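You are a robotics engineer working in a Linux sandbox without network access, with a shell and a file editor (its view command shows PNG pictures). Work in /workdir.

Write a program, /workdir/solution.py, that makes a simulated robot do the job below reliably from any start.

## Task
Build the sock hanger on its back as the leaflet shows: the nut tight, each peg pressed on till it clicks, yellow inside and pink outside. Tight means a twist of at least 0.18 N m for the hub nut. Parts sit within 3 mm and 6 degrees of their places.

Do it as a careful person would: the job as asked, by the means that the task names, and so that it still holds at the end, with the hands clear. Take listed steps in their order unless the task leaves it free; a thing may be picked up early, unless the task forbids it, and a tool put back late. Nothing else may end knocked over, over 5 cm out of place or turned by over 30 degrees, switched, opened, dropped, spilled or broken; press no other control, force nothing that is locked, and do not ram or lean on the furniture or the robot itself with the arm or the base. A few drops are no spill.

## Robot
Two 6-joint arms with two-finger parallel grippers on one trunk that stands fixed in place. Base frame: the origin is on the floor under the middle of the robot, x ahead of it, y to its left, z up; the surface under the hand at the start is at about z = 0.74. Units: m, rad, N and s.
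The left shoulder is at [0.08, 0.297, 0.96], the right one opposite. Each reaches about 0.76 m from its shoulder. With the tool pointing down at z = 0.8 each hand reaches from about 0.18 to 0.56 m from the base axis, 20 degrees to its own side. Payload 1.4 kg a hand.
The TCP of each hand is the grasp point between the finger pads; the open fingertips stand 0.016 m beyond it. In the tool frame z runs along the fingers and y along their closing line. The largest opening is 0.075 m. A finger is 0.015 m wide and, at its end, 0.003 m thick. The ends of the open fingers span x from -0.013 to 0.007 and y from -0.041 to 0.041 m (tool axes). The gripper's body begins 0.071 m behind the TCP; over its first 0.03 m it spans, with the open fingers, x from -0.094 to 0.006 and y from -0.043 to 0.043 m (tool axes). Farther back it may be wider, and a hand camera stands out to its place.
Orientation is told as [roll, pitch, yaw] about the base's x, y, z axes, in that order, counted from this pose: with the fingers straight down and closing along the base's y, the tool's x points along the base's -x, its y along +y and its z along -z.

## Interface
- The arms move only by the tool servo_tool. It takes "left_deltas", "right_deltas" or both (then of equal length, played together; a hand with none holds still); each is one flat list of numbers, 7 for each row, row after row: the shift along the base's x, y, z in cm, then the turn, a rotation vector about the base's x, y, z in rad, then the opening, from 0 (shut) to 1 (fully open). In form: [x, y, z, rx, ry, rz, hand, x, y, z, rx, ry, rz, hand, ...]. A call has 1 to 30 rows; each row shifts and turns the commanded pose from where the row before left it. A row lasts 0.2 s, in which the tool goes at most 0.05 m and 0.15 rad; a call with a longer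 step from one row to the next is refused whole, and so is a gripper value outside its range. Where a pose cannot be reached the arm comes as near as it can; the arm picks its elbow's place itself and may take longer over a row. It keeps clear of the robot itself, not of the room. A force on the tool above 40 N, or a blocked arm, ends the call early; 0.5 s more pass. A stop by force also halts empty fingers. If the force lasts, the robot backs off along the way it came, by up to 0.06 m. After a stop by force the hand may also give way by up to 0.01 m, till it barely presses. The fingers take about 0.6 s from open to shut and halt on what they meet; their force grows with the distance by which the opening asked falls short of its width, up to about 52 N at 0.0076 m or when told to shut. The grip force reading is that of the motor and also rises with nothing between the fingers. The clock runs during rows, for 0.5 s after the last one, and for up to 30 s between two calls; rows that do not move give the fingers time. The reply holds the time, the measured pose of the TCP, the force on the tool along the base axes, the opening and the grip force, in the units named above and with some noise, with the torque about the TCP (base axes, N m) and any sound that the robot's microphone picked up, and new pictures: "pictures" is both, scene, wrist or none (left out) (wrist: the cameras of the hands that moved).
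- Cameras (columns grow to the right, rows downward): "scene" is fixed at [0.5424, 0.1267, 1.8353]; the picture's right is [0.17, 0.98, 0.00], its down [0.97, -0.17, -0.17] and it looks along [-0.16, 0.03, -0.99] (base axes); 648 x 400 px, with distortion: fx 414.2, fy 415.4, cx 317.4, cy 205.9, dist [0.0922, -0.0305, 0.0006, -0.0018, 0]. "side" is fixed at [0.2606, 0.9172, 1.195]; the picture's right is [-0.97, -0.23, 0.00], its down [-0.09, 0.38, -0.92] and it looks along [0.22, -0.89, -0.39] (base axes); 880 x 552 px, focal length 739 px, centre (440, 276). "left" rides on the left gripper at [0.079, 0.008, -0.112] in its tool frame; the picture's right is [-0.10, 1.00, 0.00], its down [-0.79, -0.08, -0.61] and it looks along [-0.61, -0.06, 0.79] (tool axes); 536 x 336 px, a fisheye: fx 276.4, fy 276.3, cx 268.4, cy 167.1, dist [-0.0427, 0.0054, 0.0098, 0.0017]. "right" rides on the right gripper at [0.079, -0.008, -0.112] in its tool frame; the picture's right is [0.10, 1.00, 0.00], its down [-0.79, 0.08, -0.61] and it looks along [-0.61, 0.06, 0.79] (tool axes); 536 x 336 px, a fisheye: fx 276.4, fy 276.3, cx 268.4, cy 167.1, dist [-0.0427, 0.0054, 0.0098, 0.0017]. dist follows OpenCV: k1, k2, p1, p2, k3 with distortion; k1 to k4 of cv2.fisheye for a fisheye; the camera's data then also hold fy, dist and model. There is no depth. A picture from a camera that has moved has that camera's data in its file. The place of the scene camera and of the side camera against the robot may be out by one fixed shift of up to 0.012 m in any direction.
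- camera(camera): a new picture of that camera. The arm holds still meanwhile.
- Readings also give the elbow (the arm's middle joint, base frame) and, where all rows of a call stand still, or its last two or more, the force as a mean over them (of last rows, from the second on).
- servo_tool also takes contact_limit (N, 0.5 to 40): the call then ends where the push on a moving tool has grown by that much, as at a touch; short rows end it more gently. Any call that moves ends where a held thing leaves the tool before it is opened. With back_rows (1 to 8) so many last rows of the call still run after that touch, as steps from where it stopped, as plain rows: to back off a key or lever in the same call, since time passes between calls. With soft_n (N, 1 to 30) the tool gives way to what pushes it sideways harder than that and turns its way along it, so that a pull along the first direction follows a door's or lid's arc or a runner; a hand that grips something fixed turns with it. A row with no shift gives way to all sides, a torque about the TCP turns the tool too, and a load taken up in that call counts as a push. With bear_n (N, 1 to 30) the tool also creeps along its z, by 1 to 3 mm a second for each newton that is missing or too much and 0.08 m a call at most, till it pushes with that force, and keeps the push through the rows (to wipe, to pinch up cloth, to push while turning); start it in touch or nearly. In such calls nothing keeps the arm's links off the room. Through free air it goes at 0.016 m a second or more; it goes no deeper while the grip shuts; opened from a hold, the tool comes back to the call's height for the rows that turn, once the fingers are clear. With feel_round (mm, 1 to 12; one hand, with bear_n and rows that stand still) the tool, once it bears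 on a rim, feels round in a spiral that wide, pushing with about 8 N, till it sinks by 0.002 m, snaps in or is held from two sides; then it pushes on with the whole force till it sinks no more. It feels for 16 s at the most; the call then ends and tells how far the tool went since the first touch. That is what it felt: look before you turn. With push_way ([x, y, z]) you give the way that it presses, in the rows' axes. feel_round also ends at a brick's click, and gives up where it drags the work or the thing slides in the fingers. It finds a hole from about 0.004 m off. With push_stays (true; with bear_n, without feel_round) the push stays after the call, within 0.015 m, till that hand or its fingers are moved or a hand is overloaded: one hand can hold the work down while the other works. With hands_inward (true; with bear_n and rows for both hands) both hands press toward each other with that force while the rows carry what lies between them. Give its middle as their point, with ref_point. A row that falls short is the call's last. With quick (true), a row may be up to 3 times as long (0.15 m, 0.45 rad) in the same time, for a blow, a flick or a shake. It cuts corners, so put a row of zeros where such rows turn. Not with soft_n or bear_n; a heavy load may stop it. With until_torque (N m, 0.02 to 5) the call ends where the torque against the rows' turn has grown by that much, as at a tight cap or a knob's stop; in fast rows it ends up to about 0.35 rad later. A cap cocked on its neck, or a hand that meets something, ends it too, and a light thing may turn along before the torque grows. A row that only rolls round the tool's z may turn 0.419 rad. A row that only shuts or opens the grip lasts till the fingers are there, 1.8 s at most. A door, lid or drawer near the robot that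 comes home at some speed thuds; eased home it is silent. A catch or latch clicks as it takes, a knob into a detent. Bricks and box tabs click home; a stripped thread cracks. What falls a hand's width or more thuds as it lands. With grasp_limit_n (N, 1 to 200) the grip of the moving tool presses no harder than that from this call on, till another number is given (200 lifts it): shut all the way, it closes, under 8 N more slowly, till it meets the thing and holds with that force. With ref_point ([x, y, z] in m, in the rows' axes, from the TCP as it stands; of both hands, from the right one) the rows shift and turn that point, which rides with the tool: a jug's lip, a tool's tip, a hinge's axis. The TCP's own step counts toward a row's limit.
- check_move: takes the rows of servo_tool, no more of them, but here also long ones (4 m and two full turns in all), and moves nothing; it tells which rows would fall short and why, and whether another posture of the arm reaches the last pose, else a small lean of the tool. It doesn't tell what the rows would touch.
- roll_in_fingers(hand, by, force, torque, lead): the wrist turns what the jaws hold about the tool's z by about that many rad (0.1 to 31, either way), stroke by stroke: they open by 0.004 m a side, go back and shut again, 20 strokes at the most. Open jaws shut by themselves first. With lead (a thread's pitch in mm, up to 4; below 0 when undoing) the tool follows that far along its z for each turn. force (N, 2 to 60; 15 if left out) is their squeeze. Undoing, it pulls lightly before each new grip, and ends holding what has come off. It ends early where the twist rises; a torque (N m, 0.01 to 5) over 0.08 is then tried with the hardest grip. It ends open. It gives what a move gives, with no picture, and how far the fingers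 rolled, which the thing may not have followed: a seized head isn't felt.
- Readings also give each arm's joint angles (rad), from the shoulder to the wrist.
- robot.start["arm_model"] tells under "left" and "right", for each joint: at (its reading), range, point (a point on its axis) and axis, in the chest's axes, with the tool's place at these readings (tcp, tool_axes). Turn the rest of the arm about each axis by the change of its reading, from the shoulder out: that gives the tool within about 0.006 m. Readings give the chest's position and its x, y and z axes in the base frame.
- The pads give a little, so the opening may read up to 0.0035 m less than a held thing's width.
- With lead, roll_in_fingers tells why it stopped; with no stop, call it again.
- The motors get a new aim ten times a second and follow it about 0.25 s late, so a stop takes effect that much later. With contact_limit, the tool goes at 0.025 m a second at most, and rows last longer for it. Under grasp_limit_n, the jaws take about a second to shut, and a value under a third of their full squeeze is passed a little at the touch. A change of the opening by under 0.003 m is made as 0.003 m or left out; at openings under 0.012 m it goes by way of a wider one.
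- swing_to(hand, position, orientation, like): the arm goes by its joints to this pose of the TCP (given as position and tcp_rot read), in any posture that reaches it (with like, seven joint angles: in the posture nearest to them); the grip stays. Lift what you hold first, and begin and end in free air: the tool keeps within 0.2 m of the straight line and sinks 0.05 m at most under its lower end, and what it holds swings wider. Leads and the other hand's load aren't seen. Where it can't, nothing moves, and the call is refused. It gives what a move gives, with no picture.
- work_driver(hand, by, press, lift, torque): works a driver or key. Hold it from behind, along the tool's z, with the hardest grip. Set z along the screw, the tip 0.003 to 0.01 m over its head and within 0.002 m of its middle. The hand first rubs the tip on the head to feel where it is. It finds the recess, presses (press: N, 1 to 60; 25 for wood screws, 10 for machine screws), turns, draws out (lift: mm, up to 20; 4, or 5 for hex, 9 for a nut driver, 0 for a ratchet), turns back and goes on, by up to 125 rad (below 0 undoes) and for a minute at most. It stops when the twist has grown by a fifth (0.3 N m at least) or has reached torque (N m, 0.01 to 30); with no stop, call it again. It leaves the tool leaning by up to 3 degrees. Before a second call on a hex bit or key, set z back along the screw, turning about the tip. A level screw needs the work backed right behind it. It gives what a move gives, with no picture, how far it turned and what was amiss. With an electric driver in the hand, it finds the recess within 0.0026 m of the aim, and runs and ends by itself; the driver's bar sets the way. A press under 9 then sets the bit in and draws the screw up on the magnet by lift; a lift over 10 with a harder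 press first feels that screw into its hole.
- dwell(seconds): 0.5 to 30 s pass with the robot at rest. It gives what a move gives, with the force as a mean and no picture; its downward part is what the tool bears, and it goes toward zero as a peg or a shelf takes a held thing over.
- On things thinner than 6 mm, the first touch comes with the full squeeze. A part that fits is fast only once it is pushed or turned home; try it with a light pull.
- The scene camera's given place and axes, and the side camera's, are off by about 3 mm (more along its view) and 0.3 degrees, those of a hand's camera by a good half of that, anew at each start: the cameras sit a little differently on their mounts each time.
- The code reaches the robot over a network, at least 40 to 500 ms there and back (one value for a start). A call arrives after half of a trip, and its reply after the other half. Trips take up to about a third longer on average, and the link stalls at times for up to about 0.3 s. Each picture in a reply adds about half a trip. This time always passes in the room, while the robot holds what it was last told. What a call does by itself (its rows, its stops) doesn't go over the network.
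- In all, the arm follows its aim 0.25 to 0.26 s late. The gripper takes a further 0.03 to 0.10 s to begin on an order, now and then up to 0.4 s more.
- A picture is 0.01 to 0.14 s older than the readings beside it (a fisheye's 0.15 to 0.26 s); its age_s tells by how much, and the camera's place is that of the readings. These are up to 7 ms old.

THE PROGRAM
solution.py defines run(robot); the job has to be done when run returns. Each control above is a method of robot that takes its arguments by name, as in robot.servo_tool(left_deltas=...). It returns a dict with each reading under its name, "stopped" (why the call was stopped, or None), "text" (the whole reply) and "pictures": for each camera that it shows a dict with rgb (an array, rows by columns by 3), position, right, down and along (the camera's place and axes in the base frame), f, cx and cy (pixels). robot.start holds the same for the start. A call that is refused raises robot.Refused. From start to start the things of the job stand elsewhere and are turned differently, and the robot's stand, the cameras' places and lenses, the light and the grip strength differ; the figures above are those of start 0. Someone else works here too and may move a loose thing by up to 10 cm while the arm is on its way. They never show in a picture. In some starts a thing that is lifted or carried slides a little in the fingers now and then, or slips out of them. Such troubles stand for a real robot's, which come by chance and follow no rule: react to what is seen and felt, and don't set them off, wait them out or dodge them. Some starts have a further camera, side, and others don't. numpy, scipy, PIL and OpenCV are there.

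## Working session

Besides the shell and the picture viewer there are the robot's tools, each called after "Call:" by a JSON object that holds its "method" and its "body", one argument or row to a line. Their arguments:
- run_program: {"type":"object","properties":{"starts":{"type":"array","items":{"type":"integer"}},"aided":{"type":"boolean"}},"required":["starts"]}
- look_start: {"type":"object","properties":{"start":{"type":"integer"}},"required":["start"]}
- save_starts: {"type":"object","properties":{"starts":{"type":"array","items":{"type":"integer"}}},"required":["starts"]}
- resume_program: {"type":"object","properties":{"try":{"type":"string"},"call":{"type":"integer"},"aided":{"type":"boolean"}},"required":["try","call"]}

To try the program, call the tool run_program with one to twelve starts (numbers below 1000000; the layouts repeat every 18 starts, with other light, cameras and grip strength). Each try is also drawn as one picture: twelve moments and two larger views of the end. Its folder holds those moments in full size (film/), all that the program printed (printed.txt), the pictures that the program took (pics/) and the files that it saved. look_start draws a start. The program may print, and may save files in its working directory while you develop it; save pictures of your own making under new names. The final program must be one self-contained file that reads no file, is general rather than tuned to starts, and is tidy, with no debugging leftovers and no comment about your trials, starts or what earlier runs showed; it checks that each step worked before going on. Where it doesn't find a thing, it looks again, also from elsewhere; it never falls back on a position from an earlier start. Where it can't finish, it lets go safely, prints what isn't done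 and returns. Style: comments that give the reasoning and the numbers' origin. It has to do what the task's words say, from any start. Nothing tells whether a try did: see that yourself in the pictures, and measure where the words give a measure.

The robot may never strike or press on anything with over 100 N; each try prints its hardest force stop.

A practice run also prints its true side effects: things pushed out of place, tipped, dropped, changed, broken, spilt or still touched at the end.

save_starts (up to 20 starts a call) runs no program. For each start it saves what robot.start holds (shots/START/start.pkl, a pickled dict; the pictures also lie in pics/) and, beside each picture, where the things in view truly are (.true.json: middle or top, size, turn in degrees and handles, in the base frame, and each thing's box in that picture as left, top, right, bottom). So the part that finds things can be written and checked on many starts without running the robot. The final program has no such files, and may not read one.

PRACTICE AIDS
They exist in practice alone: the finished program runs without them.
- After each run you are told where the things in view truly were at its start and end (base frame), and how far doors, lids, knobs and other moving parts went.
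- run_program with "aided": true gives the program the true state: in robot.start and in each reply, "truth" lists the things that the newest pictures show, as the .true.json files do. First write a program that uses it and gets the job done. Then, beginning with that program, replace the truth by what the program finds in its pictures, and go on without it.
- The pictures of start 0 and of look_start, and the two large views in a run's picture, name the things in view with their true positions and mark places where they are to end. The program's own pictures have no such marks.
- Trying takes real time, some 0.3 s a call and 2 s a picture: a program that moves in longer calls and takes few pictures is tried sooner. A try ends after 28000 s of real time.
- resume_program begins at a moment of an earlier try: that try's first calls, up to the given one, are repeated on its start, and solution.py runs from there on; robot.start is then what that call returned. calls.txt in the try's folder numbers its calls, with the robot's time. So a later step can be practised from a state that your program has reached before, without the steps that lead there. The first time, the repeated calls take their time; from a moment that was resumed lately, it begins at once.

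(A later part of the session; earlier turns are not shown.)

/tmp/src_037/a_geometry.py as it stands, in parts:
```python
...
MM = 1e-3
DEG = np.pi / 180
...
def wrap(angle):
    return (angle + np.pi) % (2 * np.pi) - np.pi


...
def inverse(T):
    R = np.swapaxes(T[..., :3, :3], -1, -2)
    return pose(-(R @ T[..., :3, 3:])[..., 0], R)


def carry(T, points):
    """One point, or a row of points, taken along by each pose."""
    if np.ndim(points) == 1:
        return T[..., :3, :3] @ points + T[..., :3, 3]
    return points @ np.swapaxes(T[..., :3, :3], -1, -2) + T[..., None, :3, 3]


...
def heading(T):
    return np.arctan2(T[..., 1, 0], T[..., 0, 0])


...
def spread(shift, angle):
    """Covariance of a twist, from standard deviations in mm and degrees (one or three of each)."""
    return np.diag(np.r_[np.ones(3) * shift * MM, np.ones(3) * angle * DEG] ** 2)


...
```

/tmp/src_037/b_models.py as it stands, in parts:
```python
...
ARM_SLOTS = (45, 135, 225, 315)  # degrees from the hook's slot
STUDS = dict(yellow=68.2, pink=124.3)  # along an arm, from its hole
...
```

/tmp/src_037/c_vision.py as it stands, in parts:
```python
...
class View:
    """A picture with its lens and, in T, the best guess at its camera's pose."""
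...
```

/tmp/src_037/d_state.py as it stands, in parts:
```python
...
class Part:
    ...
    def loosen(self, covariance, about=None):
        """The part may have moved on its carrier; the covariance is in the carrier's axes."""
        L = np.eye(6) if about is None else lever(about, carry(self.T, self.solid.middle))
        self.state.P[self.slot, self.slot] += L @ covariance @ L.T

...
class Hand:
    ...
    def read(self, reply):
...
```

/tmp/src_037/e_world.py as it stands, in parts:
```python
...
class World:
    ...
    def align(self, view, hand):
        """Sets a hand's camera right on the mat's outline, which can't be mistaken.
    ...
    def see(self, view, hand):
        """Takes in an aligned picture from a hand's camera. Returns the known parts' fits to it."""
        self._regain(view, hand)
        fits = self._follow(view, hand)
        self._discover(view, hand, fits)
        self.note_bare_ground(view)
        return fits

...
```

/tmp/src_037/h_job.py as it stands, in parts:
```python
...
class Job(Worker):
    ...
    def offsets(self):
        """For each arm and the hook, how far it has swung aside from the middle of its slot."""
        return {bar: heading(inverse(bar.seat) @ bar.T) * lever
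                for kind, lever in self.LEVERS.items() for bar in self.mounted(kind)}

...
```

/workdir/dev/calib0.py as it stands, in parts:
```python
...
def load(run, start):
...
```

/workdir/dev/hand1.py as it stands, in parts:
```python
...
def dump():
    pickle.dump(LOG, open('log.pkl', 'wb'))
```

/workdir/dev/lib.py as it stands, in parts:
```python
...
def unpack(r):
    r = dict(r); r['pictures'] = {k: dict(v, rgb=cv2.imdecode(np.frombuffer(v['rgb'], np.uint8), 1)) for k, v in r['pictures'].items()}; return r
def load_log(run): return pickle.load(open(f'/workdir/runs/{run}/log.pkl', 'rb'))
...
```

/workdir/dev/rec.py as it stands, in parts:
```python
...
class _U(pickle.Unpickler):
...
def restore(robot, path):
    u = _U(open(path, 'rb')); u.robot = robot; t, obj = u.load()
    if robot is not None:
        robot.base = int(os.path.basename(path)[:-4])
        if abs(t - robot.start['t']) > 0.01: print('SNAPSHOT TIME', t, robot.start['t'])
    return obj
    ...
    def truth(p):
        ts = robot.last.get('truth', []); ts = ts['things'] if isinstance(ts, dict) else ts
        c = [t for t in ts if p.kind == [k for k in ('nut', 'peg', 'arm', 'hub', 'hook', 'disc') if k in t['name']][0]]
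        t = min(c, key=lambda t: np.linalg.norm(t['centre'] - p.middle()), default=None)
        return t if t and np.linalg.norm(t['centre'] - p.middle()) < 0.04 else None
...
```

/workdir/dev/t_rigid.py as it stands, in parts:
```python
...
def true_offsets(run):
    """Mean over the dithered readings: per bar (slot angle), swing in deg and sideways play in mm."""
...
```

```bash
cd /workdir; cat src/b_models.py; grep -n "FAR_GRIPS" -B12 -A8 src/f_plan.py | head -120; cat dev/t_end.py; cat dev/lib.py
```

```text
# ------------------------------------------------------------------------------------ models

class Solid:
    """Convex pieces (each a pair of outlines, in mm), with points along their outer edges."""

    def __init__(self, pieces, holes=(), spacing=1.5):
        self.pieces = [np.vstack(piece) * MM for piece in pieces]
        self.holes = [(np.array([x, 0, z]) * MM, radius * MM, facing * Z)
                      for x, z, radius, facing in holes]
        self.corners = np.vstack(self.pieces)
        self.middle = (self.corners.min(0) + self.corners.max(0)) / 2
        squares = (self.corners - self.middle) ** 2
        self.radius = np.sqrt(squares.sum(1).max())
        self.levers = np.sqrt((squares.sum(1)[:, None] - squares).max(0))  # about its three axes
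        normals, offsets, edges = [], [], []
        for piece in self.pieces:
            low, high = np.split(piece, 2)
            low1, high1 = np.roll(low, -1, 0), np.roll(high, -1, 0)
            n = unit(1e6 * np.vstack([np.cross(high1 - low, high - low1),
                                      np.cross(low, low1).sum(0), np.cross(high, high1).sum(0)]))
            on = np.vstack([(low + low1 + high + high1) / 4, low.mean(0), high.mean(0)])
            n *= np.sign(((on - piece.mean(0)) * n).sum(1))[:, None]
            normals.append(n)
            offsets.append((n * on).sum(1))
            for i in range(len(low)):
                edges += [(low[i], low1[i], n[i], n[-2]), (high[i], high1[i], n[i], n[-1]),
                          (low[i], high[i], n[i], n[(i - 1) % len(low)])]
        self.first = np.cumsum([0] + [len(n) for n in normals[:-1]])
        self.normals, self.offsets = np.vstack(normals), np.concatenate(offsets)
        self._sample_edges(*map(np.array, zip(*edges)), spacing * MM)

    def _sample_edges(self, a, b, n1, n2, spacing):
        counts = np.maximum(1, np.round(np.linalg.norm(b - a, axis=1) / spacing)).astype(int)
        k = np.repeat(np.arange(len(a)), counts)
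        share = np.concatenate([(np.arange(n) + 0.5) / n for n in counts])
        points, along, n1, n2 = a[k] + (b - a)[k] * share[:, None], unit(b - a)[k], n1[k], n2[k]
        # Where pieces join, an edge is buried, or is a crease between one face and the other piece.
        e, across = 0.2 * MM, unit(n1 - n2)
        covered1 = self.holds(points + e * (across + 0.2 * n1))
        covered2 = self.holds(points + e * (0.2 * n2 - across))
        covered = self.holds(points + e * (n1 + n2))
        crease = covered & (covered1 != covered2)
        n1 = np.where((crease & covered1)[:, None], -n1, n1)
        n2 = np.where((crease & covered2)[:, None], -n2, n2)
        keep = crease | ~(covered1 | covered2 | covered)
        rows = [np.stack([points, along, n1, n2], 1)[keep]]
        convex = [~crease[keep]]
        for centre, radius, facing in self.holes:
            out, normal = ring(1, 0, 14), np.tile(facing, (14, 1))
            rows.append(np.stack([centre + radius * out, np.cross(normal, out), normal,
                                  normal - 0.01 * out], 1))
            convex.append(np.zeros(14, bool))
        self.points, self.along, self.n1, self.n2 = np.swapaxes(np.vstack(rows), 0, 1)
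        self.convex = np.concatenate(convex)
        self.sharp = ((self.n1 * self.n2).sum(1) < 0.6) | ~self.convex

    def holds(self, points):
        beyond = points @ self.normals.T - self.offsets
        return (np.maximum.reduceat(beyond, self.first, 1) < 0).any(1)

    def blocks(self, starts, end):
        """Whether the lines from each start to the end pass through the solid."""
        a = (starts @ self.normals.T - self.offsets).astype(np.float32)
        b = (end @ self.normals.T - self.offsets).astype(np.float32)
        cut = a / (a - b + 1e-12)
        enters = np.maximum.reduceat(np.where(a > 0, np.where(b > 0, 2, cut), 0), self.first, 1)
        leaves = np.minimum.reduceat(np.where(b > 0, cut, 1), self.first, 1)
        return (enters < leaves).any(1)

    def skin(self, spacing):
        """Points all over the surface, about that many mm apart."""
        points = []
        for piece in self.pieces:
            low, high = np.split(piece, 2)
            rings = [np.tile(low.mean(0), (len(low), 1)), low, high,
                     np.tile(high.mean(0), (len(low), 1))]
            for a, b in zip(rings, rings[1:]):
                for outline in np.linspace(a, b, int(np.abs(b - a).max() / spacing / MM * 2) + 2):
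                    sides = np.roll(outline, -1, 0) - outline
                    shares = np.linspace(0, 1, int(np.abs(sides).max() / spacing / MM * 2) + 2)
                    points.append((outline + shares[:, None, None] * sides).reshape(-1, 3))
        points = np.vstack(points)
        points = points[np.argsort(-np.linalg.norm(points - self.middle, axis=1))]
        return points[np.unique(np.round(points / spacing / MM), axis=0, return_index=True)[1]]


def ring(radius, z, n, x=0):
    angles = np.arange(n) * 2 * np.pi / n
    return np.c_[x + radius * np.cos(angles), radius * np.sin(angles), np.full(n, z)]


def cylinder(radius, z0, z1, n, x=0):
    return ring(radius, z0, n, x), ring(radius, z1, n, x)


def oblong(x0, x1, y0, y1, z):
    return np.array([(x0, y0, z), (x1, y0, z), (x1, y1, z), (x0, y1, z)], float)


def block(x0, x1, half_width, z0, z1):
    return tuple(oblong(x0, x1, -half_width, half_width, z) for z in (z0, z1))


def swung(piece, degrees):
    return tuple(carry(turn(Z, degrees * DEG), outline) for outline in piece)


# The parts' sizes were measured in close pictures from the hand cameras. Each model stands on
# z = 0, the way up that the part is built in, with the hole or stud that locates it at x = 0.
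PIN_CIRCLE = 27.0            # radius of the hub's five pins
ARM_SLOTS = (45, 135, 225, 315)  # degrees from the hook's slot
STUDS = dict(yellow=68.2, pink=124.3)  # along an arm, from its hole
BOW = 66.2                   # from the hook's hole to the middle of its bow
BAR_TOP = 16.1
HEAD_TOP = 16.6


def hub_model():
    pieces = [cylinder(43.5, 0, 3.8, 48), cylinder(8, 3.8, 15.3, 24), cylinder(3, 15.3, 38.5, 12)]
    pieces += [swung(cylinder(3, 3.8, 15.2, 12, PIN_CIRCLE), a) for a in (0, *ARM_SLOTS)]
    slots = (0, *ARM_SLOTS, 360)
    for a, b in zip(slots, slots[1:]):  # the rim is straight blocks between the slots
        joints = np.linspace(a + 10.4, b - 10.4, 3 + (b - a) // 90)
        half = (joints[1] - joints[0]) / 2
        pieces += [swung(block(37.6, 42.5, 41 * np.tan(half * DEG), 3.8, 15.6), angle)
                   for angle in joints[:-1] + half]
    return Solid(pieces)


def bar_model(length, extras):
    """An arm or the hook: a bar whose head, with the hole, is cut back to lie over the hub."""
    pieces = [block(-6.8, 19, 6.35, 5.4, HEAD_TOP), block(19, length, 6.35, 0, BAR_TOP)]
    return Solid(pieces + extras, [(0, HEAD_TOP, 3.3, 1), (0, 5.4, 3.3, -1)])


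def on_bow(degrees):
    """A pose on the ground below the hook's bow, with x along the bow."""
    return pose(BOW * MM * X) @ turn(Z, (degrees + 90) * DEG) @ pose(-24.9 * MM * Y)


def hook_model():
    tube = (ring(5.5, 0, 12)[:, [2, 0, 1]] + 5.6 * Z) * MM
    cuts = list(carry(on_bow(np.linspace(-181, 79, 12)), tube) / MM)
    return bar_model(43.6, list(zip(cuts, cuts[1:])))


def peg_model():
    def slab(*outline):
        return tuple(np.insert(np.array(outline), 1, y, 1) for y in (-5.4, 5.4))

    leg = slab((3.5, 12), (9.3, 12), (7.3, 36), (0.7, 36))
    jaws = slab((7.3, 36), (5.2, 62), (0.6, 67), (-0.6, 67), (-5.2, 62), (-7.3, 36))
    return Solid([cylinder(5.9, 0, 9.4, 16), block(-9.3, 9.3, 5.4, 9.4, 12),
                  leg, swung(leg, 180), jaws])


def finger_model(side, margin):
    """One finger: (z, back edge's x, thickness) from tip to root; its front edge is at x = 7."""
    cuts = [oblong(x - margin, 7 + margin, -margin, thick + margin, z) * [1, side, 1]
            for z, x, thick in ((16, -7, 3), (-10, -27, 7), (-45, -58, 22), (-66, -94, 23))]
    return Solid(list(zip(cuts, cuts[1:])), spacing=50)


SOLIDS = dict(
    hub=hub_model(),
    arm=bar_model(135.2, [cylinder(2.4, BAR_TOP, 24, 12, x) for x in STUDS.values()]),
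    hook=hook_model(),
    disc=Solid([cylinder(36, 0, 3, 48), cylinder(14.7, 3, 13, 32)],
               [(0, 13, 3.2, 1), (0, 0, 3.2, -1)]),
    nut=Solid([cylinder(8, 0, 2, 24), cylinder(12.8, 2, 14, 32)],
              [(0, 14, 3.2, 1), (0, 0, 3.2, -1)]),
    peg=peg_model(),
    mat=Solid([block(-137, 137, 407, -0.1, 0)], spacing=6))

MAT_TOP = 0.747    # what the parts stand on; the filter ties both arms' heights to it
TABLE_TOP = 0.740
MAT_HALF = np.array([0.140, 0.410])  # the mat's board; its cloth is 3 mm smaller all round
CLOTH = 2 * MM     # the cloth's pile hides this much of whatever stands on it

CELL = 2 * MM  # of the maps of the table
GRID = np.stack(np.meshgrid(np.arange(0, 0.95, CELL), np.arange(-0.75, 0.75, CELL), TABLE_TOP,
                            indexing='ij'), -1)[:, :, 0]
62-               (UPRIGHT, 29.5, STEP, ACROSS, 12.7, 2),
63-               *[(on_bow(a), 0, 1.5, ACROSS, 12, DETOUR) for a in (-90, -45, 0, 45)]),
64-    disc=Grips((UPRIGHT, 0, 4.5, ANY_WAY, 29.4, 0)),
65-    nut=Grips((UPRIGHT, 0, 3, ANY_WAY, 25.6, 0)),
66-    # A peg's foot shows well below the fingers only if the tool leans toward the camera's side.
67-    # A fallen peg is taken aslant, so that the tool leans the other way once the peg stands.
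68-    peg=Grips((UPRIGHT, 0, 38, ACROSS, 10.8, 0), (UPRIGHT, 0, 38, (90, 270), 14.3, 0),
69-              *[(pose(z * MM * Z) @ inverse(rest), 0, -4, ACROSS, width, abs(z - 38) / 20)
70-                for z, tapered in ((22, 18), (38, 15), (52, 13))
71-                for rest, width in ((ON_EDGE, 10.8), (ON_FACE, tapered))], fit=(-0.35, -0.1)))
72-
73-# Where the fingers close round a bar to swing it on its pin: the farther out, the more exactly.
74:FAR_GRIPS = dict(arm=Grips((UPRIGHT, 112, 4, ACROSS, 12.7, 0), (UPRIGHT, 85, 4, ACROSS, 12.7, 0.5)),
75-                 hook=Grips((on_bow(-90), 0, 2.5, ACROSS, 12, 0)))
76-
77-# The turns about its own upright axis that leave a part the same.
78-SPINS = {kind: turn(Z, np.arange(n) * 2 * np.pi / n)
79-         for kind, n in dict(hub=1, arm=1, hook=1, disc=18, nut=18, peg=2).items()}
80-
81-
82-def cells(points):
import sys, numpy as np
R = dict(arm=27 + 64.2, y=27 + 68.2, p=27 + 124.3, hook=71.4)
for line in open(sys.argv[1]):
    items = [x.split() for x in line.split('|')]
    k, _, hx, hy, ha = items[0]; hub = complex(float(hx), float(hy)); ha = np.radians(float(ha))
    out = {}
    for kind, x, y, a in items[1:]:
        z = (complex(float(x), float(y)) - hub) * np.exp(-1j * ha)
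        noms = [90] if kind == 'hook' else [45, 135, -135, -45]
        n = min(noms, key=lambda n: abs(z - R[kind] * np.exp(1j * np.radians(n))))
        d = (z * np.exp(-1j * np.radians(n)) - R[kind])
        da = (float(a) - np.degrees(ha) - n + 90) % 180 - 90
        out.setdefault(kind, []).append((d, da))
    print(k, ' '.join(f'{kind}: max {max(abs(d) for d, _ in v):.1f} mm {max(abs(a) for _, a in v):.0f} deg;' for kind, v in out.items()), 'pink aside', [round(d.imag, 1) for d, _ in out['p']])
import glob, pickle, json, sys, time
for _f in sorted(glob.glob('/workdir/src/[a-z]_*.py')): exec(compile(open(_f).read(), _f, 'exec'))
exec(compile(open('/workdir/dev/rec.py').read(), 'rec.py', 'exec'))
def unpack(r):
    r = dict(r); r['pictures'] = {k: dict(v, rgb=cv2.imdecode(np.frombuffer(v['rgb'], np.uint8), 1)) for k, v in r['pictures'].items()}; return r
def load_log(run): return pickle.load(open(f'/workdir/runs/{run}/log.pkl', 'rb'))
class Fake:
    def __init__(s, start): s.start = start
def truth_of(st):
    T = {}
    for s in (st % 18, st % 18 + 18):
        for f in glob.glob(f'/workdir/shots/{s}/pics/*.true.json'):
            for t in json.load(open(f))['things']: T[(t['name'], tuple(np.round(t['centre'], 2)))] = t
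    return list(T.values())
def kind_of(t):
    n = t['name']; kind = [k for k in ('nut', 'peg', 'arm', 'hub', 'hook', 'disc') if k in n][0]
    return kind, dict(nut='red', arm='white', disc='white', hub='teal', hook='teal').get(kind) or n.split()[0]
def pose_of(t):
    kind = kind_of(t)[0]; R = turn(Z, (t['yaw'] + (90 if kind == 'hub' else 0)) * DEG)
    return pose([*t['centre'][:2], t['foot_top_z'][0]]) @ R @ pose(-SOLIDS[kind].middle * [1, 1, 0])
def sheet(ims, cols, out='/workdir/v/m1.png'):
    ims = list(ims) + [ims[0] * 0] * (-len(ims) % cols)
    cv2.imwrite(out, np.vstack([np.hstack(ims[i:i + cols]) for i in range(0, len(ims), cols)])[..., ::-1])
class Replay(Rec):
    """Plays back a log; calls must come in the same order (moves may be dropped or added)."""
    def __init__(s, run, at):
        s.all = load_log(run); s.base0 = int(open(f'/workdir/runs/{run}/trace.txt').read(12).split()[0][1:]) if s.all[0][2]['t'] > 0 else 0
        s.k = at - s.base0; s.start = s.last = unpack(s.all[s.k][2]); s.Refused = KeyError
    def n(s): return s.k + s.base0
    def __getattr__(s, name):
        def call(**kw):
            if s.k + 1 >= len(s.all): raise Stop('log over')
            if kw.get('pictures') or name == 'camera':
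                while not s.all[s.k + 1][2]['pictures']: s.k += 1
            elif s.all[s.k + 1][2]['pictures']: return dict(s.last, pictures={})
            s.k += 1; r = unpack(s.all[s.k][2]); s.last = r if 't' in r else s.last
            return r
        return call
def replay(run, snap):
    import os
    robot = Replay(run, int(os.path.basename(snap)[:-4])); obj = restore(robot, snap if snap[0] == '/' else f'/workdir/runs/{snap}')
    os.makedirs('/tmp/rp', exist_ok=True); os.chdir('/tmp/rp'); return robot, obj, instrument(robot)
```

```bash
cd /workdir/dev; cat > z.py <<'EOF'
from lib import *
R = pickle.load(open('/tmp/rigid.pkl','rb'))
print(type(R), list(R.keys())[:3] if isinstance(R, dict) else R[:1])
k = list(R.keys())[0]; print(R[k])
EOF
python z.py; grep -n "MARK\|view \|push\|straighten" /workdir/runs/039_start151/trace.txt | cut -c1-170; sed -n 1,60p /workdir/src/f_plan.py
```

```text
<class 'dict'> ['038_start150', '039_start151', '039_start152']
{'true': array([ 0.77,  1.37,  0.16, -0.13,  2.62]), 'swing': array([ 0.62,  0.65, -0.2 , -0.3 ,  2.43]), 'play': array([-0.57, -0.04,  0.59,  0.52, -0.19]), 'est': {'nut on': array([[-1.48,  0.53],
       [-1.29,  0.44],
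       [-1.02,  0.08],
       [-1.33, -0.06],
       [-0.44,  0.11]]), 'down': array([[-0.24,  0.43],
       [ 1.1 ,  0.5 ],
       [ 2.54, -0.08],
       [ 1.12, -0.06],
       [ 0.83,  0.11]]), 'eased': array([[-0.25,  0.43],
       [ 1.66,  0.51],
       [ 3.17, -0.1 ],
       [ 1.26, -0.04],
       [ 0.96,  0.12]]), 'gauged': array([[-0.01,  0.39],
       [ 0.79,  0.46],
       [ 1.88, -0.13],
       [ 0.78, -0.  ],
       [ 0.78,  0.12]]), 'round 0': array([[-0.05,  0.38],
       [-0.08,  0.45],
       [-0.3 , -0.11],
       [-0.3 ,  0.02],
       [ 0.62,  0.11]]), 'round 1': array([[-0.08,  0.36],
       [-0.13,  0.44],
       [-0.38, -0.1 ],
       [-0.35,  0.03],
       [ 0.57,  0.11]]), 'tight': array([[ 0.07,  0.32],
       [ 0.37,  0.44],
       [ 0.33, -0.07],
       [-0.12,  0.03],
       [ 1.81,  0.09]]), 'viewed': array([[ 0.13,  0.24],
       [ 0.45,  0.42],
       [ 0.03, -0.04],
       [-0.31,  0.08],
       [ 1.78,  0.07]]), 'dither': array([[ 0.09,  0.23],
       [ 0.42,  0.42],
       [ 0.02, -0.04],
       [-0.33,  0.08],
       [ 1.76,  0.07]])}, 'marks': {'nut on': 264, 'down': 387, 'eased': 398, 'gauged': 408, 'round 0': 445, 'round 1': 449, 'tight': 474, 'viewed': 509, 'dither': 515}}
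122:[271 t466] MARK nut on [-0.23  0.51  2.65 -1.01  0.64] hub 179.74
136:[403 t736] MARK down [ 1.14  0.75  5.78 -5.43  3.97] hub 178.88
138:[412 t756] MARK eased [ 2.55  1.6   7.85 -4.4   5.33] hub -179.48
147:[422 t774] MARK gauged [ 1.84  1.64  6.69 -4.84  3.5 ] hub -178.54
149:[428 t782]   push right side 1.0 past 2.90 asked 18.49 got 18.70 x 112 dir -1 then past 2.54
151:[432 t786] straighten white arm 1.8 -> 0.9
153:[439 t796]   push right side 1.0 past 3.32 asked 19.34 got 19.80 x 78 dir 1 then past 3.58
155:[443 t800] straighten white arm 1.6 -> 1.2
157:[450 t810]   push right side 1.0 past 2.27 asked 17.24 got 16.80 x 112 dir -1 then past 1.78
159:[454 t815] straighten white arm 6.6 -> -2.0
161:[460 t824]   push right side -1.0 past 2.60 asked 17.89 got 18.00 x 105 dir 1 then past 2.81
163:[464 t828] straighten white arm -4.9 -> 1.3
165:[470 t836]   push right side 1.0 past 2.19 asked 16.37 got 16.50 x 69 dir -1 then past 1.57
167:[474 t840] straighten teal hook 3.6 -> -2.5
172:[478 t849] MARK round 0 [ 0.44  0.85 -2.16  1.21 -2.72] hub -178.26
174:[487 t866]   push left side -1.0 past 2.56 asked 17.82 got 18.00 x 114 dir -1 then past 2.51
176:[491 t870] straighten white arm -2.2 -> 0.3
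178:[498 t886]   push right side -1.0 past 2.98 asked 17.95 got 17.70 x 73 dir -1 then past 2.92
180:[502 t890] straighten teal hook -2.8 -> -1.9
185:[506 t899] MARK round 1 [ 0.35  1.05  0.67  1.11 -1.96] hub -178.28
189:[532 t944] MARK tight [1.26 2.67 2.21 1.32 0.51] hub -177.17
193:[536 t953]    view right 0.17 -0.8 [3.1  3.75 2.35 3.23 0.58]
196:[538 t956]    view right 0.17 -0.4 [3.18 3.93 2.36 3.44 0.58]
199:[540 t959]    view right 0.17 0 [3.28 3.98 5.33 3.55 0.63]
202:[542 t962]    view right 0.17 0.4 [3.17 3.81 4.05 3.49 0.6 ]
205:[544 t964]    view right 0.17 0.8 [2.8  3.5  3.58 3.18 0.75]
208:[546 t967]    view right 0.25 0.8 [2.68 3.42 3.52 3.12 0.67]
211:[548 t970]    view right 0.25 0 [2.71 3.44 3.5  3.13 0.66]
214:[550 t974]    view right 0.25 -0.8 [2.72 3.44 3.5  3.07 0.89]
217:[553 t985]    view left 0.17 -0.8 [2.62 3.34 3.41 2.92 1.12]
220:[555 t988]    view left 0.17 -0.4 [2.61 3.34 3.46 2.93 1.17]
223:[557 t990]    view left 0.17 0 [2.63 3.36 3.46 2.94 1.19]
226:[559 t992]    view left 0.17 0.4 [2.63 3.36 3.45 2.93 1.21]
229:[561 t994]    view left 0.17 0.8 [2.66 3.37 3.45 2.93 1.22]
232:[563 t997]    view left 0.25 0.8 [2.61 3.33 3.37 2.88 1.14]
235:[565 t999]    view left 0.25 0 [2.61 3.32 3.31 2.85 1.08]
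238:[567 t1002]    view left 0.25 -0.8 [2.59 3.3  3.27 2.8  1.09]
239:[567 t1002] MARK viewed [2.59 3.3  3.27 2.8  1.09] hub -172.47
241:[572 t1018] MARK dither [2.4  3.24 3.14 2.7  1.02] hub -172.43


# ---------------------------------------------------------------------------------- planning

HOVER = 0.05  # a part is taken and put from straight above, through this height
DETOUR = 6    # from this cost on, a part is first laid down elsewhere and gripped anew
SKINS = {kind: SOLIDS[kind].skin(1.5) for kind, _ in KIT}
SPARSE_SKINS = {kind: SOLIDS[kind].skin(5) for kind, _ in KIT}

# The gripper's body with 6 mm to spare, the wrist behind it, and the camera on its stalk.
BODY_POINTS = Solid([block(-100, 8, 45, -101, -60), cylinder(38, -200, -101, 12, -44),
                     block(0, 62, 15, -140, -105), block(62, 108, 28, -145, -100)]).skin(12)
# A finger's back is hollow, but nothing is to come inside the straight line from tip to root.
FINGER_POINTS = MM * np.vstack(np.linspace(*[
    [(7, 0, z), (back, 0, z), (back, thick / 2, z)]
    + [(x, thick, z) for x in np.linspace(back, 7, 8)]
    for z, back, thick in ((16, -7, 3), (-66, -94, 28))], 22))


def gripper_points(opening):
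    finger = FINGER_POINTS + Y * opening / 2
    return np.vstack([finger, finger * [1, -1, 1], BODY_POINTS])


# What the fingers pass through as they open.
FINGER_SWEEP = np.vstack([(FINGER_POINTS + Y * opening / 2) * [1, side, 1]
                          for opening in (0.025, 0.05, Hand.FULL_OPENING) for side in (1, -1)])


class Grips:
    """The tool's poses, in a part's frame, that hold it well; each with its width and a cost."""
    LEANS = np.arange(-0.9, 0.91, 0.15)  # about the closing line, so the pads stay on the faces
    ROOM = 14 * MM                       # the fingers come down this much wider than the part

    def __init__(self, *families, fit=(-0.5, 0.5)):
        rows = []
        for frame, x, z, headings, width, cost in families:
            for lean in self.LEANS:
                # The fingertip is 14 mm wide; its lower corner is to reach down to z.
                tip = pose([0, 0, (z + 7 * abs(np.sin(lean))) * MM], rot(lean * Y) @ DOWN)
                rows += [(frame @ pose(x * MM * X) @ T @ tip @ pose(-16 * MM * Z), width * MM, cost)
                         for T in turn(Z, np.array(headings) * DEG)]
        self.T, self.width, self.cost = map(np.array, zip(*rows))
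        # The wrist is soft: a tool that leans by 30 degrees skates off what it presses down on.
        # Such grips serve to fetch a part, but not to mount it.
        leans = np.arctan2(self.T[:, 2, 0], -self.T[:, 2, 2])
        self.unfit = np.where((fit[0] < leans) & (leans < fit[1]), 0, np.inf)


# Bars are held near the hole, which then hardly moves if they turn in the fingers, and best with
# the hole toward the camera, which then looks steeply down on hole and pin.
ACROSS, ANY_WAY = (0, 180), range(0, 360, 20)
STEP = 8  # mm; beside the mat's edge a part is held so high that one finger stays over the mat
GRIPS = dict(
    hub=Grips((UPRIGHT, 0, 6, ANY_WAY, 16, 0), fit=(-1, 1)),
    arm=Grips(*[(UPRIGHT, x, 3, [way], 12.7, cost + way / 360) for way in ACROSS
                for x, cost in ((34, 0), (50, 0.5), (90, 2))],
              (UPRIGHT, 50, STEP, ACROSS, 12.7, 2.5), (UPRIGHT, 90, STEP, ACROSS, 12.7, 3),
              *[(pose(BAR_TOP / 2 * MM * Z) @ turn(X, a * DEG), x, z - 6.35, ACROSS, BAR_TOP, cost)
                for a in (90, -90) for x in (50, 96) for z, cost in ((5, 0), (STEP, 2))]),
```

```bash
cd /workdir/dev; cat > t_views.py <<'EOF'
"""Replays subsets of the gauge views after the tight stroke and compares with the dithered truth."""
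from t_rigid import *
import os
runs = sorted(os.path.basename(d) for d in glob.glob('/workdir/runs/03[89]_*'))
runs = runs[int(sys.argv[1])::2]
SUB = dict(a5=[0, 2, 4, 5, 7], c5=[0, 1, 2, 3, 4], a8=range(8), both6=[0, 2, 4, 8, 10, 12], far_first=[7, 5, 4, 2, 0], c3=[0, 2, 4])
out = {}
for run in runs:
    log = load_log(run); tr = open(f'/workdir/runs/{run}/trace.txt').readlines()
    n0 = [int(l.split()[0][1:]) for l in tr if 'MARK tight' in l][-1]
    n1 = [int(l.split()[0][1:]) for l in tr if 'MARK viewed' in l][-1]
    views = [(int(l.split()[0][1:]), l.split()[3]) for l in tr if '   view ' in l]
    tru = true_offsets(run); true = {s: v[1] + 60.1 * v[0] * DEG for s, (v, n) in tru.items()}
    res = {'true': true, 'hook': tru[0][0]}
    for name, sub in SUB.items():
      for extra_ in (0, 3):
        job = restore(None, f'/workdir/runs/{run}/snap/{n0}.pkl'); w = job.world
        if extra_: w.hub.loosen(spread(0, [0, 0, extra_]))
        for k in sub:
            n, hn = views[k]; hand = w.hands[hn == 'right']
            while not log[n][2]['pictures']: n -= 1
            r = unpack(log[n][2]); hand.read(r)
            if hn not in r['pictures']: continue
            view = View(r['pictures'][hn]); w.align(view, hand); w.see(view, hand)
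        est = {round(heading(b.seat) / DEG) % 360: carry(inverse(b.seat) @ b.T, STUDS['pink'] * MM * X)[1] / MM for b in job.offsets()}
        res[name, extra_] = np.array([est[s] - true[s] for s in ARM_SLOTS])
    out[run] = res
    print(run, np.array([true[s] for s in ARM_SLOTS]), 'hook', tru[0][0], flush=True)
pickle.dump(out, open(f'/tmp/views{sys.argv[1]}.pkl', 'wb'))
EOF
(python t_views.py 0 > /tmp/v0.txt 2>&1 & python t_views.py 1 > /tmp/v1.txt 2>&1; wait); cat /tmp/v0.txt /tmp/v1.txt
```

```text
038_start150 [ 0.77  1.37  0.16 -0.13] hook [ 2.43  1.71 71.94]
039_start152 [ 0.13  2.22  0.51 -1.33] hook [-1.16 -0.43 71.29]
039_start154 [ 0.57  5.26  3.6  -1.44] hook [-1.75 -1.   71.44]
039_start156 [-1.84 -0.27 -0.06 -0.61] hook [ 0.37  0.   72.16]
039_start158 [ 0.08 -0.21  0.2   0.49] hook [ 0.85  0.93 71.65]
039_start160 [-0.04  2.84  1.12  0.79] hook [-0.11  0.02 72.17]
039_start162 [ 1.98  0.88 -0.12  0.85] hook [ 1.24  1.05 71.31]
039_start151 [1.3  1.76 2.84 2.46] hook [-0.36  0.12 71.98]
039_start153 [-0.62 -0.08  0.33  0.21] hook [ 0.11  0.34 72.03]
039_start155 [-1.21  0.53  2.07  0.36] hook [ 1.26  0.43 71.92]
039_start157 [1.57 1.12 0.27 0.82] hook [ 0.5   0.76 71.43]
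039_start159 [-0.11  1.78  2.86 -0.33] hook [ 0.89  0.67 71.61]
039_start161 [ 0.21  2.57  1.83 -0.54] hook [-0.24  0.37 71.25]
```

```bash
cd /workdir/dev; cat > z.py <<'EOF'
from lib import *
R = {**pickle.load(open('/tmp/views0.pkl','rb')), **pickle.load(open('/tmp/views1.pkl','rb'))}
keys = [k for k in next(iter(R.values())) if isinstance(k, tuple)]
for k in keys:
    E = np.array([R[r][k] for r in sorted(R)])
    print(k, f'mean {E.mean():.2f} rms {np.sqrt((E**2).mean()):.2f} common sd {E.mean(1).std():.2f} max {np.abs(E).max():.2f}', np.abs(E).max(1))
EOF
python z.py
```

```text
('a5', 0) mean 0.13 rms 0.69 common sd 0.58 max 1.54 [0.38 1.54 1.4  1.11 1.46 0.97 0.43 1.17 0.8  0.34 0.72 0.71 0.68]
('a5', 3) mean 0.08 rms 0.69 common sd 0.60 max 1.54 [0.32 1.54 1.48 1.1  1.42 0.97 0.64 1.09 0.75 0.34 0.75 0.86 0.72]
('c5', 0) mean 0.15 rms 0.65 common sd 0.52 max 1.79 [0.43 1.79 1.28 0.92 1.31 1.05 0.42 0.84 1.15 0.36 0.61 0.35 0.56]
('c5', 3) mean 0.13 rms 0.66 common sd 0.54 max 1.79 [0.63 1.79 1.39 0.87 1.27 1.05 0.64 0.74 1.18 0.36 0.62 0.44 0.61]
('a8', 0) mean 0.14 rms 0.67 common sd 0.55 max 1.72 [0.35 1.72 1.17 0.99 1.54 1.07 0.52 0.95 1.2  0.35 0.58 0.55 0.51]
('a8', 3) mean 0.12 rms 0.68 common sd 0.57 max 1.72 [0.51 1.72 1.3  0.99 1.52 1.07 0.73 0.86 1.16 0.35 0.6  0.61 0.53]
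('both6', 0) mean 0.08 rms 0.59 common sd 0.47 max 1.56 [0.33 1.56 1.26 0.86 1.06 0.59 0.36 0.84 0.9  0.54 0.84 0.27 0.35]
('both6', 3) mean 0.05 rms 0.61 common sd 0.50 max 1.56 [0.54 1.56 1.3  0.9  1.03 0.59 0.59 0.76 0.94 0.54 0.86 0.4  0.45]
('far_first', 0) mean -0.00 rms 0.70 common sd 0.61 max 1.62 [0.5  0.97 1.62 0.88 1.2  0.82 0.5  1.15 1.02 0.6  1.23 1.32 0.55]
('far_first', 3) mean 0.09 rms 0.73 common sd 0.64 max 2.27 [0.39 0.97 2.27 0.75 1.25 0.82 0.63 1.08 0.85 0.6  1.25 0.71 0.41]
('c3', 0) mean 0.12 rms 0.66 common sd 0.54 max 1.64 [0.33 1.64 1.52 0.96 1.2  1.01 0.4  0.91 0.64 0.44 0.66 0.61 0.85]
('c3', 3) mean 0.06 rms 0.68 common sd 0.57 max 1.64 [0.45 1.64 1.62 0.95 1.16 1.01 0.73 0.81 0.68 0.44 0.7  0.78 0.91]
```

```bash
cd /workdir/dev; cat > z.py <<'EOF'
from lib import *
import os
for run in sorted(os.path.basename(d) for d in glob.glob('/workdir/runs/03[89]_*')):
    log = load_log(run); tr = open(f'/workdir/runs/{run}/trace.txt').readlines()
    n0 = [int(l.split()[0][1:]) for l in tr if 'MARK down' in l][-1]
    n1 = [int(l.split()[0][1:]) for l in tr if 'MARK gauged' in l][-1]
    rows = defaultdict(list)
    for n, kw, r in log[n0-50:n1+1]:
        ts = r.get('truth', []); ts = ts['things'] if isinstance(ts, dict) else ts
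        hub = [t for t in ts if t['name'] == 'hanger hub']
        if not r.get('pictures') or not hub: continue
        c, a = complex(*hub[0]['centre'][:2]) * 1000, hub[0]['yaw'] + 90
        for t in ts:
            if t['name'] in ('hanger arm', 'hanger hook'):
                slot = min((0, *ARM_SLOTS), key=lambda s: abs(wrap((t['yaw'] - a - s) * DEG)))
                z = (complex(*t['centre'][:2]) * 1000 - c) * np.exp(-1j * (a + slot) * DEG)
                rows[slot].append((wrap((t['yaw'] - a - slot) * DEG) / DEG, z.imag))
    print(run, ' | '.join('%.1f %.1f' % tuple(np.mean(rows[s], 0)) for s in sorted(rows)))
EOF
python z.py; for r in /workdir/runs/03[89]*; do grep "push\|straighten" $r/trace.txt | cut -d']' -f2 | paste - - | grep -v hook | cut -c1-150; done | head -80
```

```text
038_start150 0.7 0.3 | -0.2 -0.3 | 0.8 1.1 | 2.3 1.8 | 0.3 0.5
039_start151 2.6 2.0 | 0.4 0.8 | -2.9 -3.0 | 0.3 -0.1 | 2.6 2.4
039_start152 -2.8 -1.6 | 2.6 2.7 | 3.3 2.9 | 0.8 0.8 | -2.8 -2.6
039_start153 1.8 1.2 | 1.1 1.0 | 2.0 2.0 | 2.4 2.3 | 2.1 2.0
039_start154 1.3 1.2 | -1.9 -2.0 | 0.0 -0.4 | 3.0 2.7 | 2.4 2.6
039_start155 0.4 -0.1 | 0.6 0.4 | 3.0 2.8 | 3.0 2.8 | 2.0 1.6
039_start156 1.7 0.8 | 0.6 0.1 | 2.5 2.7 | 3.0 2.7 | 2.1 1.6
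039_start157 2.5 2.0 | 2.7 2.7 | 2.5 1.9 | 1.2 0.6 | 1.0 1.1
039_start158 0.3 0.2 | 2.6 2.5 | 2.3 2.5 | 0.6 0.7 | -1.4 -1.3
039_start159 2.2 1.5 | 2.0 1.4 | 2.6 2.5 | 2.2 2.1 | 2.4 2.0
039_start160 3.2 2.2 | 2.9 2.9 | 2.5 3.0 | 2.9 3.0 | 2.9 2.6
039_start161 3.2 2.2 | 3.0 3.1 | 2.4 2.8 | -1.9 -1.9 | 1.8 1.6
039_start162 2.0 1.6 | 2.9 2.7 | 2.2 2.1 | -0.4 -0.8 | 0.6 0.4
   push left side 1.0 past 2.34 asked 17.38 got 17.10 x 110 dir 1 then past 2.23	 straighten white arm 1.7 -> -0.7
   push right side 1.0 past 2.85 asked 18.39 got 18.00 x 112 dir -1 then past 2.60	 straighten white arm 1.7 -> -0.2
   push right side 1.0 past 1.82 asked 16.34 got 16.80 x 107 dir 1 then past 1.16	 straighten white arm 4.1 -> -0.6
   push right side 1.0 past 2.90 asked 18.49 got 18.70 x 112 dir -1 then past 2.54	 straighten white arm 1.8 -> 0.9
   push right side 1.0 past 3.32 asked 19.34 got 19.80 x 78 dir 1 then past 3.58	 straighten white arm 1.6 -> 1.2
   push right side 1.0 past 2.27 asked 17.24 got 16.80 x 112 dir -1 then past 1.78	 straighten white arm 6.6 -> -2.0
   push right side -1.0 past 2.60 asked 17.89 got 18.00 x 105 dir 1 then past 2.81	 straighten white arm -4.9 -> 1.3
   push left side -1.0 past 2.56 asked 17.82 got 18.00 x 114 dir -1 then past 2.51	 straighten white arm -2.2 -> 0.3
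   push left side 1.0 past 2.59 asked 17.87 got 18.10 x 114 dir -1 then past 2.07	 straighten white arm 8.4 -> 1.2
   push right side 1.0 past 2.97 asked 18.64 got 18.90 x 76 dir 1 then past 3.22	 straighten white arm 7.1 -> 0.6
   push right side 1.0 past 2.38 asked 17.46 got 17.60 x 114 dir -1 then past 2.13	 straighten white arm 4.0 -> 0.5
   push right side -1.0 past 2.74 asked 18.17 got 18.10 x 110 dir -1 then past 0.58	 straighten white arm -4.5 -> -0.6
   push left side 1.0 past 2.70 asked 18.10 got 18.50 x 114 dir -1 then past 1.64	 straighten white arm 1.5 -> 0.4
   push right side 1.0 past 2.10 asked 16.90 got 17.00 x 112 dir -1 then past 1.92	 straighten white arm 4.6 -> -1.1
   push left side 1.0 past 2.00 asked 16.70 got 17.00 x 110 dir -1 then past 1.58	 straighten white arm 5.7 -> 0.5
   push left side 1.0 past 1.86 asked 16.42 got 16.60 x 112 dir -1 then past 1.52	 straighten white arm 2.6 -> -0.8
   push right side 1.0 past 3.20 asked 19.11 got 19.10 x 110 dir -1 then past 2.14	 straighten white arm 5.3 -> -1.0
   push right side -1.0 past 2.54 asked 17.77 got 17.90 x 112 dir -1 then past 2.76	 straighten white arm -1.7 -> -0.4
   push left side -1.0 past 3.06 asked 18.82 got 18.40 x 112 dir -1 then past 2.40	 straighten white arm -1.3 -> -1.2
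   push right side -1.0 past 3.04 asked 18.79 got 19.10 x 110 dir -1 then past 3.03	 straighten white arm -2.1 -> -1.4
   push right side 1.0 past 2.85 asked 18.40 got 18.60 x 110 dir -1 then past 1.78	 straighten white arm 1.3 -> 0.3
   push left side 1.0 past 2.21 asked 17.12 got 17.00 x 110 dir 1 then past 1.38	 straighten white arm 6.5 -> -0.2
   push right side -1.0 past 2.69 asked 18.08 got 18.10 x 114 dir -1 then past 3.15	 straighten white arm -3.7 -> 0.3
   push left side 1.0 past 2.55 asked 17.80 got 18.10 x 112 dir -1 then past 2.56	 straighten white arm 5.4 -> -0.6
   push right side 1.0 past 1.93 asked 16.57 got 17.10 x 114 dir -1 then past 1.89	 straighten white arm 5.1 -> 0.3
   push left side 1.0 past 2.34 asked 17.37 got 17.10 x 110 dir -1 then past 2.21	 straighten white arm 6.0 -> -0.5
   push right side 1.0 past 2.92 asked 18.54 got 19.00 x 110 dir -1 then past 2.79	 straighten white arm 2.6 -> -0.7
   push left side 1.0 past 2.30 asked 17.30 got 17.60 x 114 dir -1 then past 2.55	 straighten white arm 6.7 -> -0.7
   push right side 1.0 past 2.25 asked 17.21 got 17.00 x 110 dir -1 then past 1.74	 straighten white arm 3.5 -> -0.9
   push left side 1.0 past 3.42 asked 19.54 got 19.80 x 110 dir -1 then past 2.79	 straighten white arm 7.2 -> 0.1
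   push right side 1.0 past 2.03 asked 16.76 got 16.70 x 114 dir -1 then past 1.62	 straighten white arm 7.0 -> -1.7
   push left side 1.0 past 2.29 asked 17.28 got 17.00 x 114 dir -1 then past 2.06	 straighten white arm 8.4 -> -0.4
   push right side -1.0 past 2.79 asked 18.28 got 18.60 x 110 dir -1 then past 2.65	 straighten white arm -2.5 -> -0.9
   push right side -1.0 past 2.06 asked 16.82 got 16.70 x 114 dir -1 then past 1.83	 straighten white arm -2.8 -> -0.5
   push left side 1.0 past 3.22 asked 19.14 got 18.70 x 110 dir -1 then past 2.79	 straighten white arm 2.8 -> -1.4
   push right side 1.0 past 2.92 asked 18.54 got 19.00 x 110 dir 1 then past 3.55	 straighten white arm 2.5 -> -0.6
   push left side 1.0 past 2.82 asked 18.35 got 18.60 x 110 dir -1 then past 3.35	 straighten white arm 6.4 -> -1.4
   push right side 1.0 past 2.54 asked 17.77 got 17.60 x 110 dir -1 then past 2.42	 straighten white arm 5.1 -> -2.9
   push left side -1.0 past 2.76 asked 18.21 got 18.60 x 110 dir -1 then past 2.69	 straighten white arm -1.3 -> -0.5
   push left side -1.0 past 3.29 asked 19.27 got 19.00 x 110 dir -1 then past 3.14	 straighten white arm -1.9 -> 0.7
   push right side -1.0 past 1.90 asked 16.51 got 17.00 x 110 dir -1 then past 1.99	 straighten white arm -3.2 -> -0.8
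   push right side -1.0 past 2.67 asked 18.04 got 18.00 x 105 dir 1 then past 2.79	 straighten white arm -2.3 -> 0.5
   push right side 1.0 past 2.64 asked 17.97 got 18.00 x 110 dir -1 then past 2.96	 straighten white arm 5.5 -> -4.8
   push left side 1.0 past 2.83 asked 18.37 got 18.80 x 114 dir -1 then past 1.77	 straighten white arm 6.0 -> -0.7
   push right side 1.0 past 2.74 asked 18.18 got 18.00 x 112 dir 1 then past 2.10	 straighten white arm 3.1 -> -0.7
   push right side -1.0 past 2.26 asked 17.21 got 17.70 x 110 dir -1 then past 2.42	 straighten white arm -5.2 -> -1.1
   push right side 1.0 past 1.91 asked 16.53 got 16.70 x 110 dir -1 then past 1.95	 straighten white arm 7.1 -> -0.3
   push left side 1.0 past 2.59 asked 17.88 got 17.80 x 110 dir 1 then past 2.21	 straighten white arm 7.6 -> -1.5
   push left side 1.0 past 2.72 asked 18.13 got 17.80 x 112 dir -1 then past 2.25	 straighten white arm 6.5 -> -1.5
   push right side 1.0 past 1.88 asked 16.45 got 16.50 x 114 dir -1 then past 1.44	 straighten white arm 7.4 -> 0.1
   push right side -1.0 past 2.29 asked 17.29 got 17.00 x 110 dir -1 then past 1.35	 straighten white arm -1.4 -> 0.2
   push left side -1.0 past 2.87 asked 18.45 got 18.10 x 110 dir 1 then past 2.71	 straighten white arm -2.8 -> 1.0
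   push left side -1.0 past 2.52 asked 17.73 got 17.80 x 112 dir -1 then past 2.97	 straighten white arm -1.7 -> 1.2
   push right side 1.0 past 2.92 asked 18.53 got 19.10 x 110 dir -1 then past 3.22	 straighten white arm 7.3 -> -0.4
   push left side 1.0 past 2.95 asked 18.59 got 19.10 x 112 dir 1 then past 2.22	 straighten white arm 6.6 -> -0.4
   push right side 1.0 past 2.13 asked 16.95 got 16.80 x 112 dir 1 then past 1.19	 straighten white arm 6.5 -> 1.2
   push left side 1.0 past 2.62 asked 17.94 got 17.40 x 110 dir -1 then past 3.07	 straighten white arm 5.8 -> -1.7
   push right side -1.0 past 1.64 asked 15.98 got 15.90 x 110 dir -1 then past 2.03	 straighten white arm -1.5 -> -0.3
   push left side -1.0 past 2.52 asked 17.74 got 17.70 x 112 dir 1 then past 2.30	 straighten white arm -1.5 -> -0.5
   push left side -1.0 past 2.08 asked 16.86 got 16.50 x 110 dir -1 then past 1.84	 straighten white arm -2.5 -> 1.6
   push right side 1.0 past 2.62 asked 17.95 got 17.70 x 76 dir 1 then past 2.94	 straighten white arm 4.7 -> -1.2
   push right side 1.0 past 2.19 asked 17.08 got 16.70 x 114 dir -1 then past 1.91	 straighten white arm 6.5 -> 0.6
   push left side 1.0 past 2.62 asked 17.93 got 17.30 x 114 dir -1 then past 2.05	 straighten white arm 7.6 -> -0.2
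   push right side -1.0 past 2.70 asked 18.10 got 17.70 x 110 dir -1 then past 2.35	 straighten white arm -2.8 -> 0.5
   push right side -1.0 past 2.14 asked 16.97 got 16.70 x 76 dir 1 then past 1.93	 straighten white arm -2.0 -> -0.3
   push left side 1.0 past 3.37 asked 19.45 got 19.00 x 110 dir -1 then past 2.27	 straighten white arm 7.6 -> 1.1
   push left side 1.0 past 3.09 asked 18.88 got 19.00 x 112 dir -1 then past 2.45	 straighten white arm 6.4 -> 0.2
   push left side 1.0 past 2.72 asked 18.13 got 18.00 x 76 dir 1 then past 2.28	 straighten white arm 2.9 -> 1.6
   push left side 1.0 past 2.89 asked 18.49 got 18.70 x 76 dir 1 then past 2.59	 straighten white arm 1.4 -> 1.1
```

```bash
cd /workdir/dev; for r in /workdir/runs/03[89]*; do grep "push\|straighten" $r/trace.txt | cut -d']' -f2 | paste - - | grep hook | sed "s/^/${r: -3}/" | cut -c1-150; done; sed -n 60,76p ../src/f_plan.py
```

```text
151   push right side 1.0 past 2.19 asked 16.37 got 16.50 x 69 dir -1 then past 1.57	 straighten teal hook 3.6 -> -2.5
151   push right side -1.0 past 2.98 asked 17.95 got 17.70 x 73 dir -1 then past 2.92	 straighten teal hook -2.8 -> -1.9
152   push right side -1.0 past 3.26 asked 18.51 got 18.90 x 57 dir 1 then past 3.03	 straighten teal hook -2.2 -> -1.0
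152   push right side -1.0 past 2.85 asked 17.71 got 17.60 x 57 dir 1 then past 1.92	 straighten teal hook -1.2 -> -1.2
153   push left side 1.0 past 2.39 asked 16.78 got 17.00 x 71 dir -1 then past 1.97	 straighten teal hook 1.7 -> -1.6
153   push left side -1.0 past 2.28 asked 16.56 got 16.60 x 71 dir -1 then past 2.09	 straighten teal hook -1.9 -> -1.5
154   push left side 1.0 past 2.62 asked 17.25 got 17.00 x 66 dir -1 then past 2.16	 straighten teal hook 2.0 -> -2.2
154   push right side -1.0 past 1.67 asked 15.35 got 16.20 x 71 dir 1 then past 2.35	 straighten teal hook -2.3 -> -3.5
156   push right side 1.0 past 2.71 asked 17.42 got 17.00 x 69 dir -1 then past 1.39	 straighten teal hook 2.9 -> 0.1
157   push left side 1.0 past 3.04 asked 18.09 got 17.90 x 69 dir -1 then past 2.63	 straighten teal hook 3.0 -> -0.9
157   push right side -1.0 past 2.11 asked 16.22 got 16.60 x 64 dir 1 then past 3.02	 straighten teal hook -1.3 -> -0.9
159   push right side 1.0 past 1.59 asked 15.17 got 15.40 x 69 dir -1 then past 0.78	 straighten teal hook 4.0 -> 0.9
160   push right side 1.0 past 2.37 asked 16.75 got 16.50 x 64 dir 1 then past 2.67	 straighten teal hook 3.6 -> -1.2
160   push right side -1.0 past 3.00 asked 18.01 got 17.70 x 64 dir 1 then past 2.89	 straighten teal hook -1.6 -> -1.6
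161   push left side 1.0 past 2.36 asked 16.72 got 16.70 x 69 dir -1 then past 2.02	 straighten teal hook 3.5 -> -1.5
161   push left side -1.0 past 2.37 asked 16.75 got 17.70 x 73 dir 1 then past 2.90	 straighten teal hook -1.6 -> -1.9
162   push left side 1.0 past 2.43 asked 16.85 got 16.70 x 57 dir 1 then past 2.77	 straighten teal hook 3.8 -> -1.8
162   push left side -1.0 past 2.18 asked 16.37 got 16.00 x 57 dir 1 then past 2.52	 straighten teal hook -2.9 -> 0.0
                for a in (90, -90) for x in (50, 96) for z, cost in ((5, 0), (STEP, 2))]),
    hook=Grips(*[(UPRIGHT, 29.5, 6, [way], 12.7, way / 360) for way in ACROSS],
               (UPRIGHT, 29.5, STEP, ACROSS, 12.7, 2),
               *[(on_bow(a), 0, 1.5, ACROSS, 12, DETOUR) for a in (-90, -45, 0, 45)]),
    disc=Grips((UPRIGHT, 0, 4.5, ANY_WAY, 29.4, 0)),
    nut=Grips((UPRIGHT, 0, 3, ANY_WAY, 25.6, 0)),
    # A peg's foot shows well below the fingers only if the tool leans toward the camera's side.
    # A fallen peg is taken aslant, so that the tool leans the other way once the peg stands.
    peg=Grips((UPRIGHT, 0, 38, ACROSS, 10.8, 0), (UPRIGHT, 0, 38, (90, 270), 14.3, 0),
              *[(pose(z * MM * Z) @ inverse(rest), 0, -4, ACROSS, width, abs(z - 38) / 20)
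                for z, tapered in ((22, 18), (38, 15), (52, 13))
                for rest, width in ((ON_EDGE, 10.8), (ON_FACE, tapered))], fit=(-0.35, -0.1)))

# Where the fingers close round a bar to swing it on its pin: the farther out, the more exactly.
FAR_GRIPS = dict(arm=Grips((UPRIGHT, 112, 4, ACROSS, 12.7, 0), (UPRIGHT, 85, 4, ACROSS, 12.7, 0.5)),
                 hook=Grips((on_bow(-90), 0, 2.5, ACROSS, 12, 0)))
```

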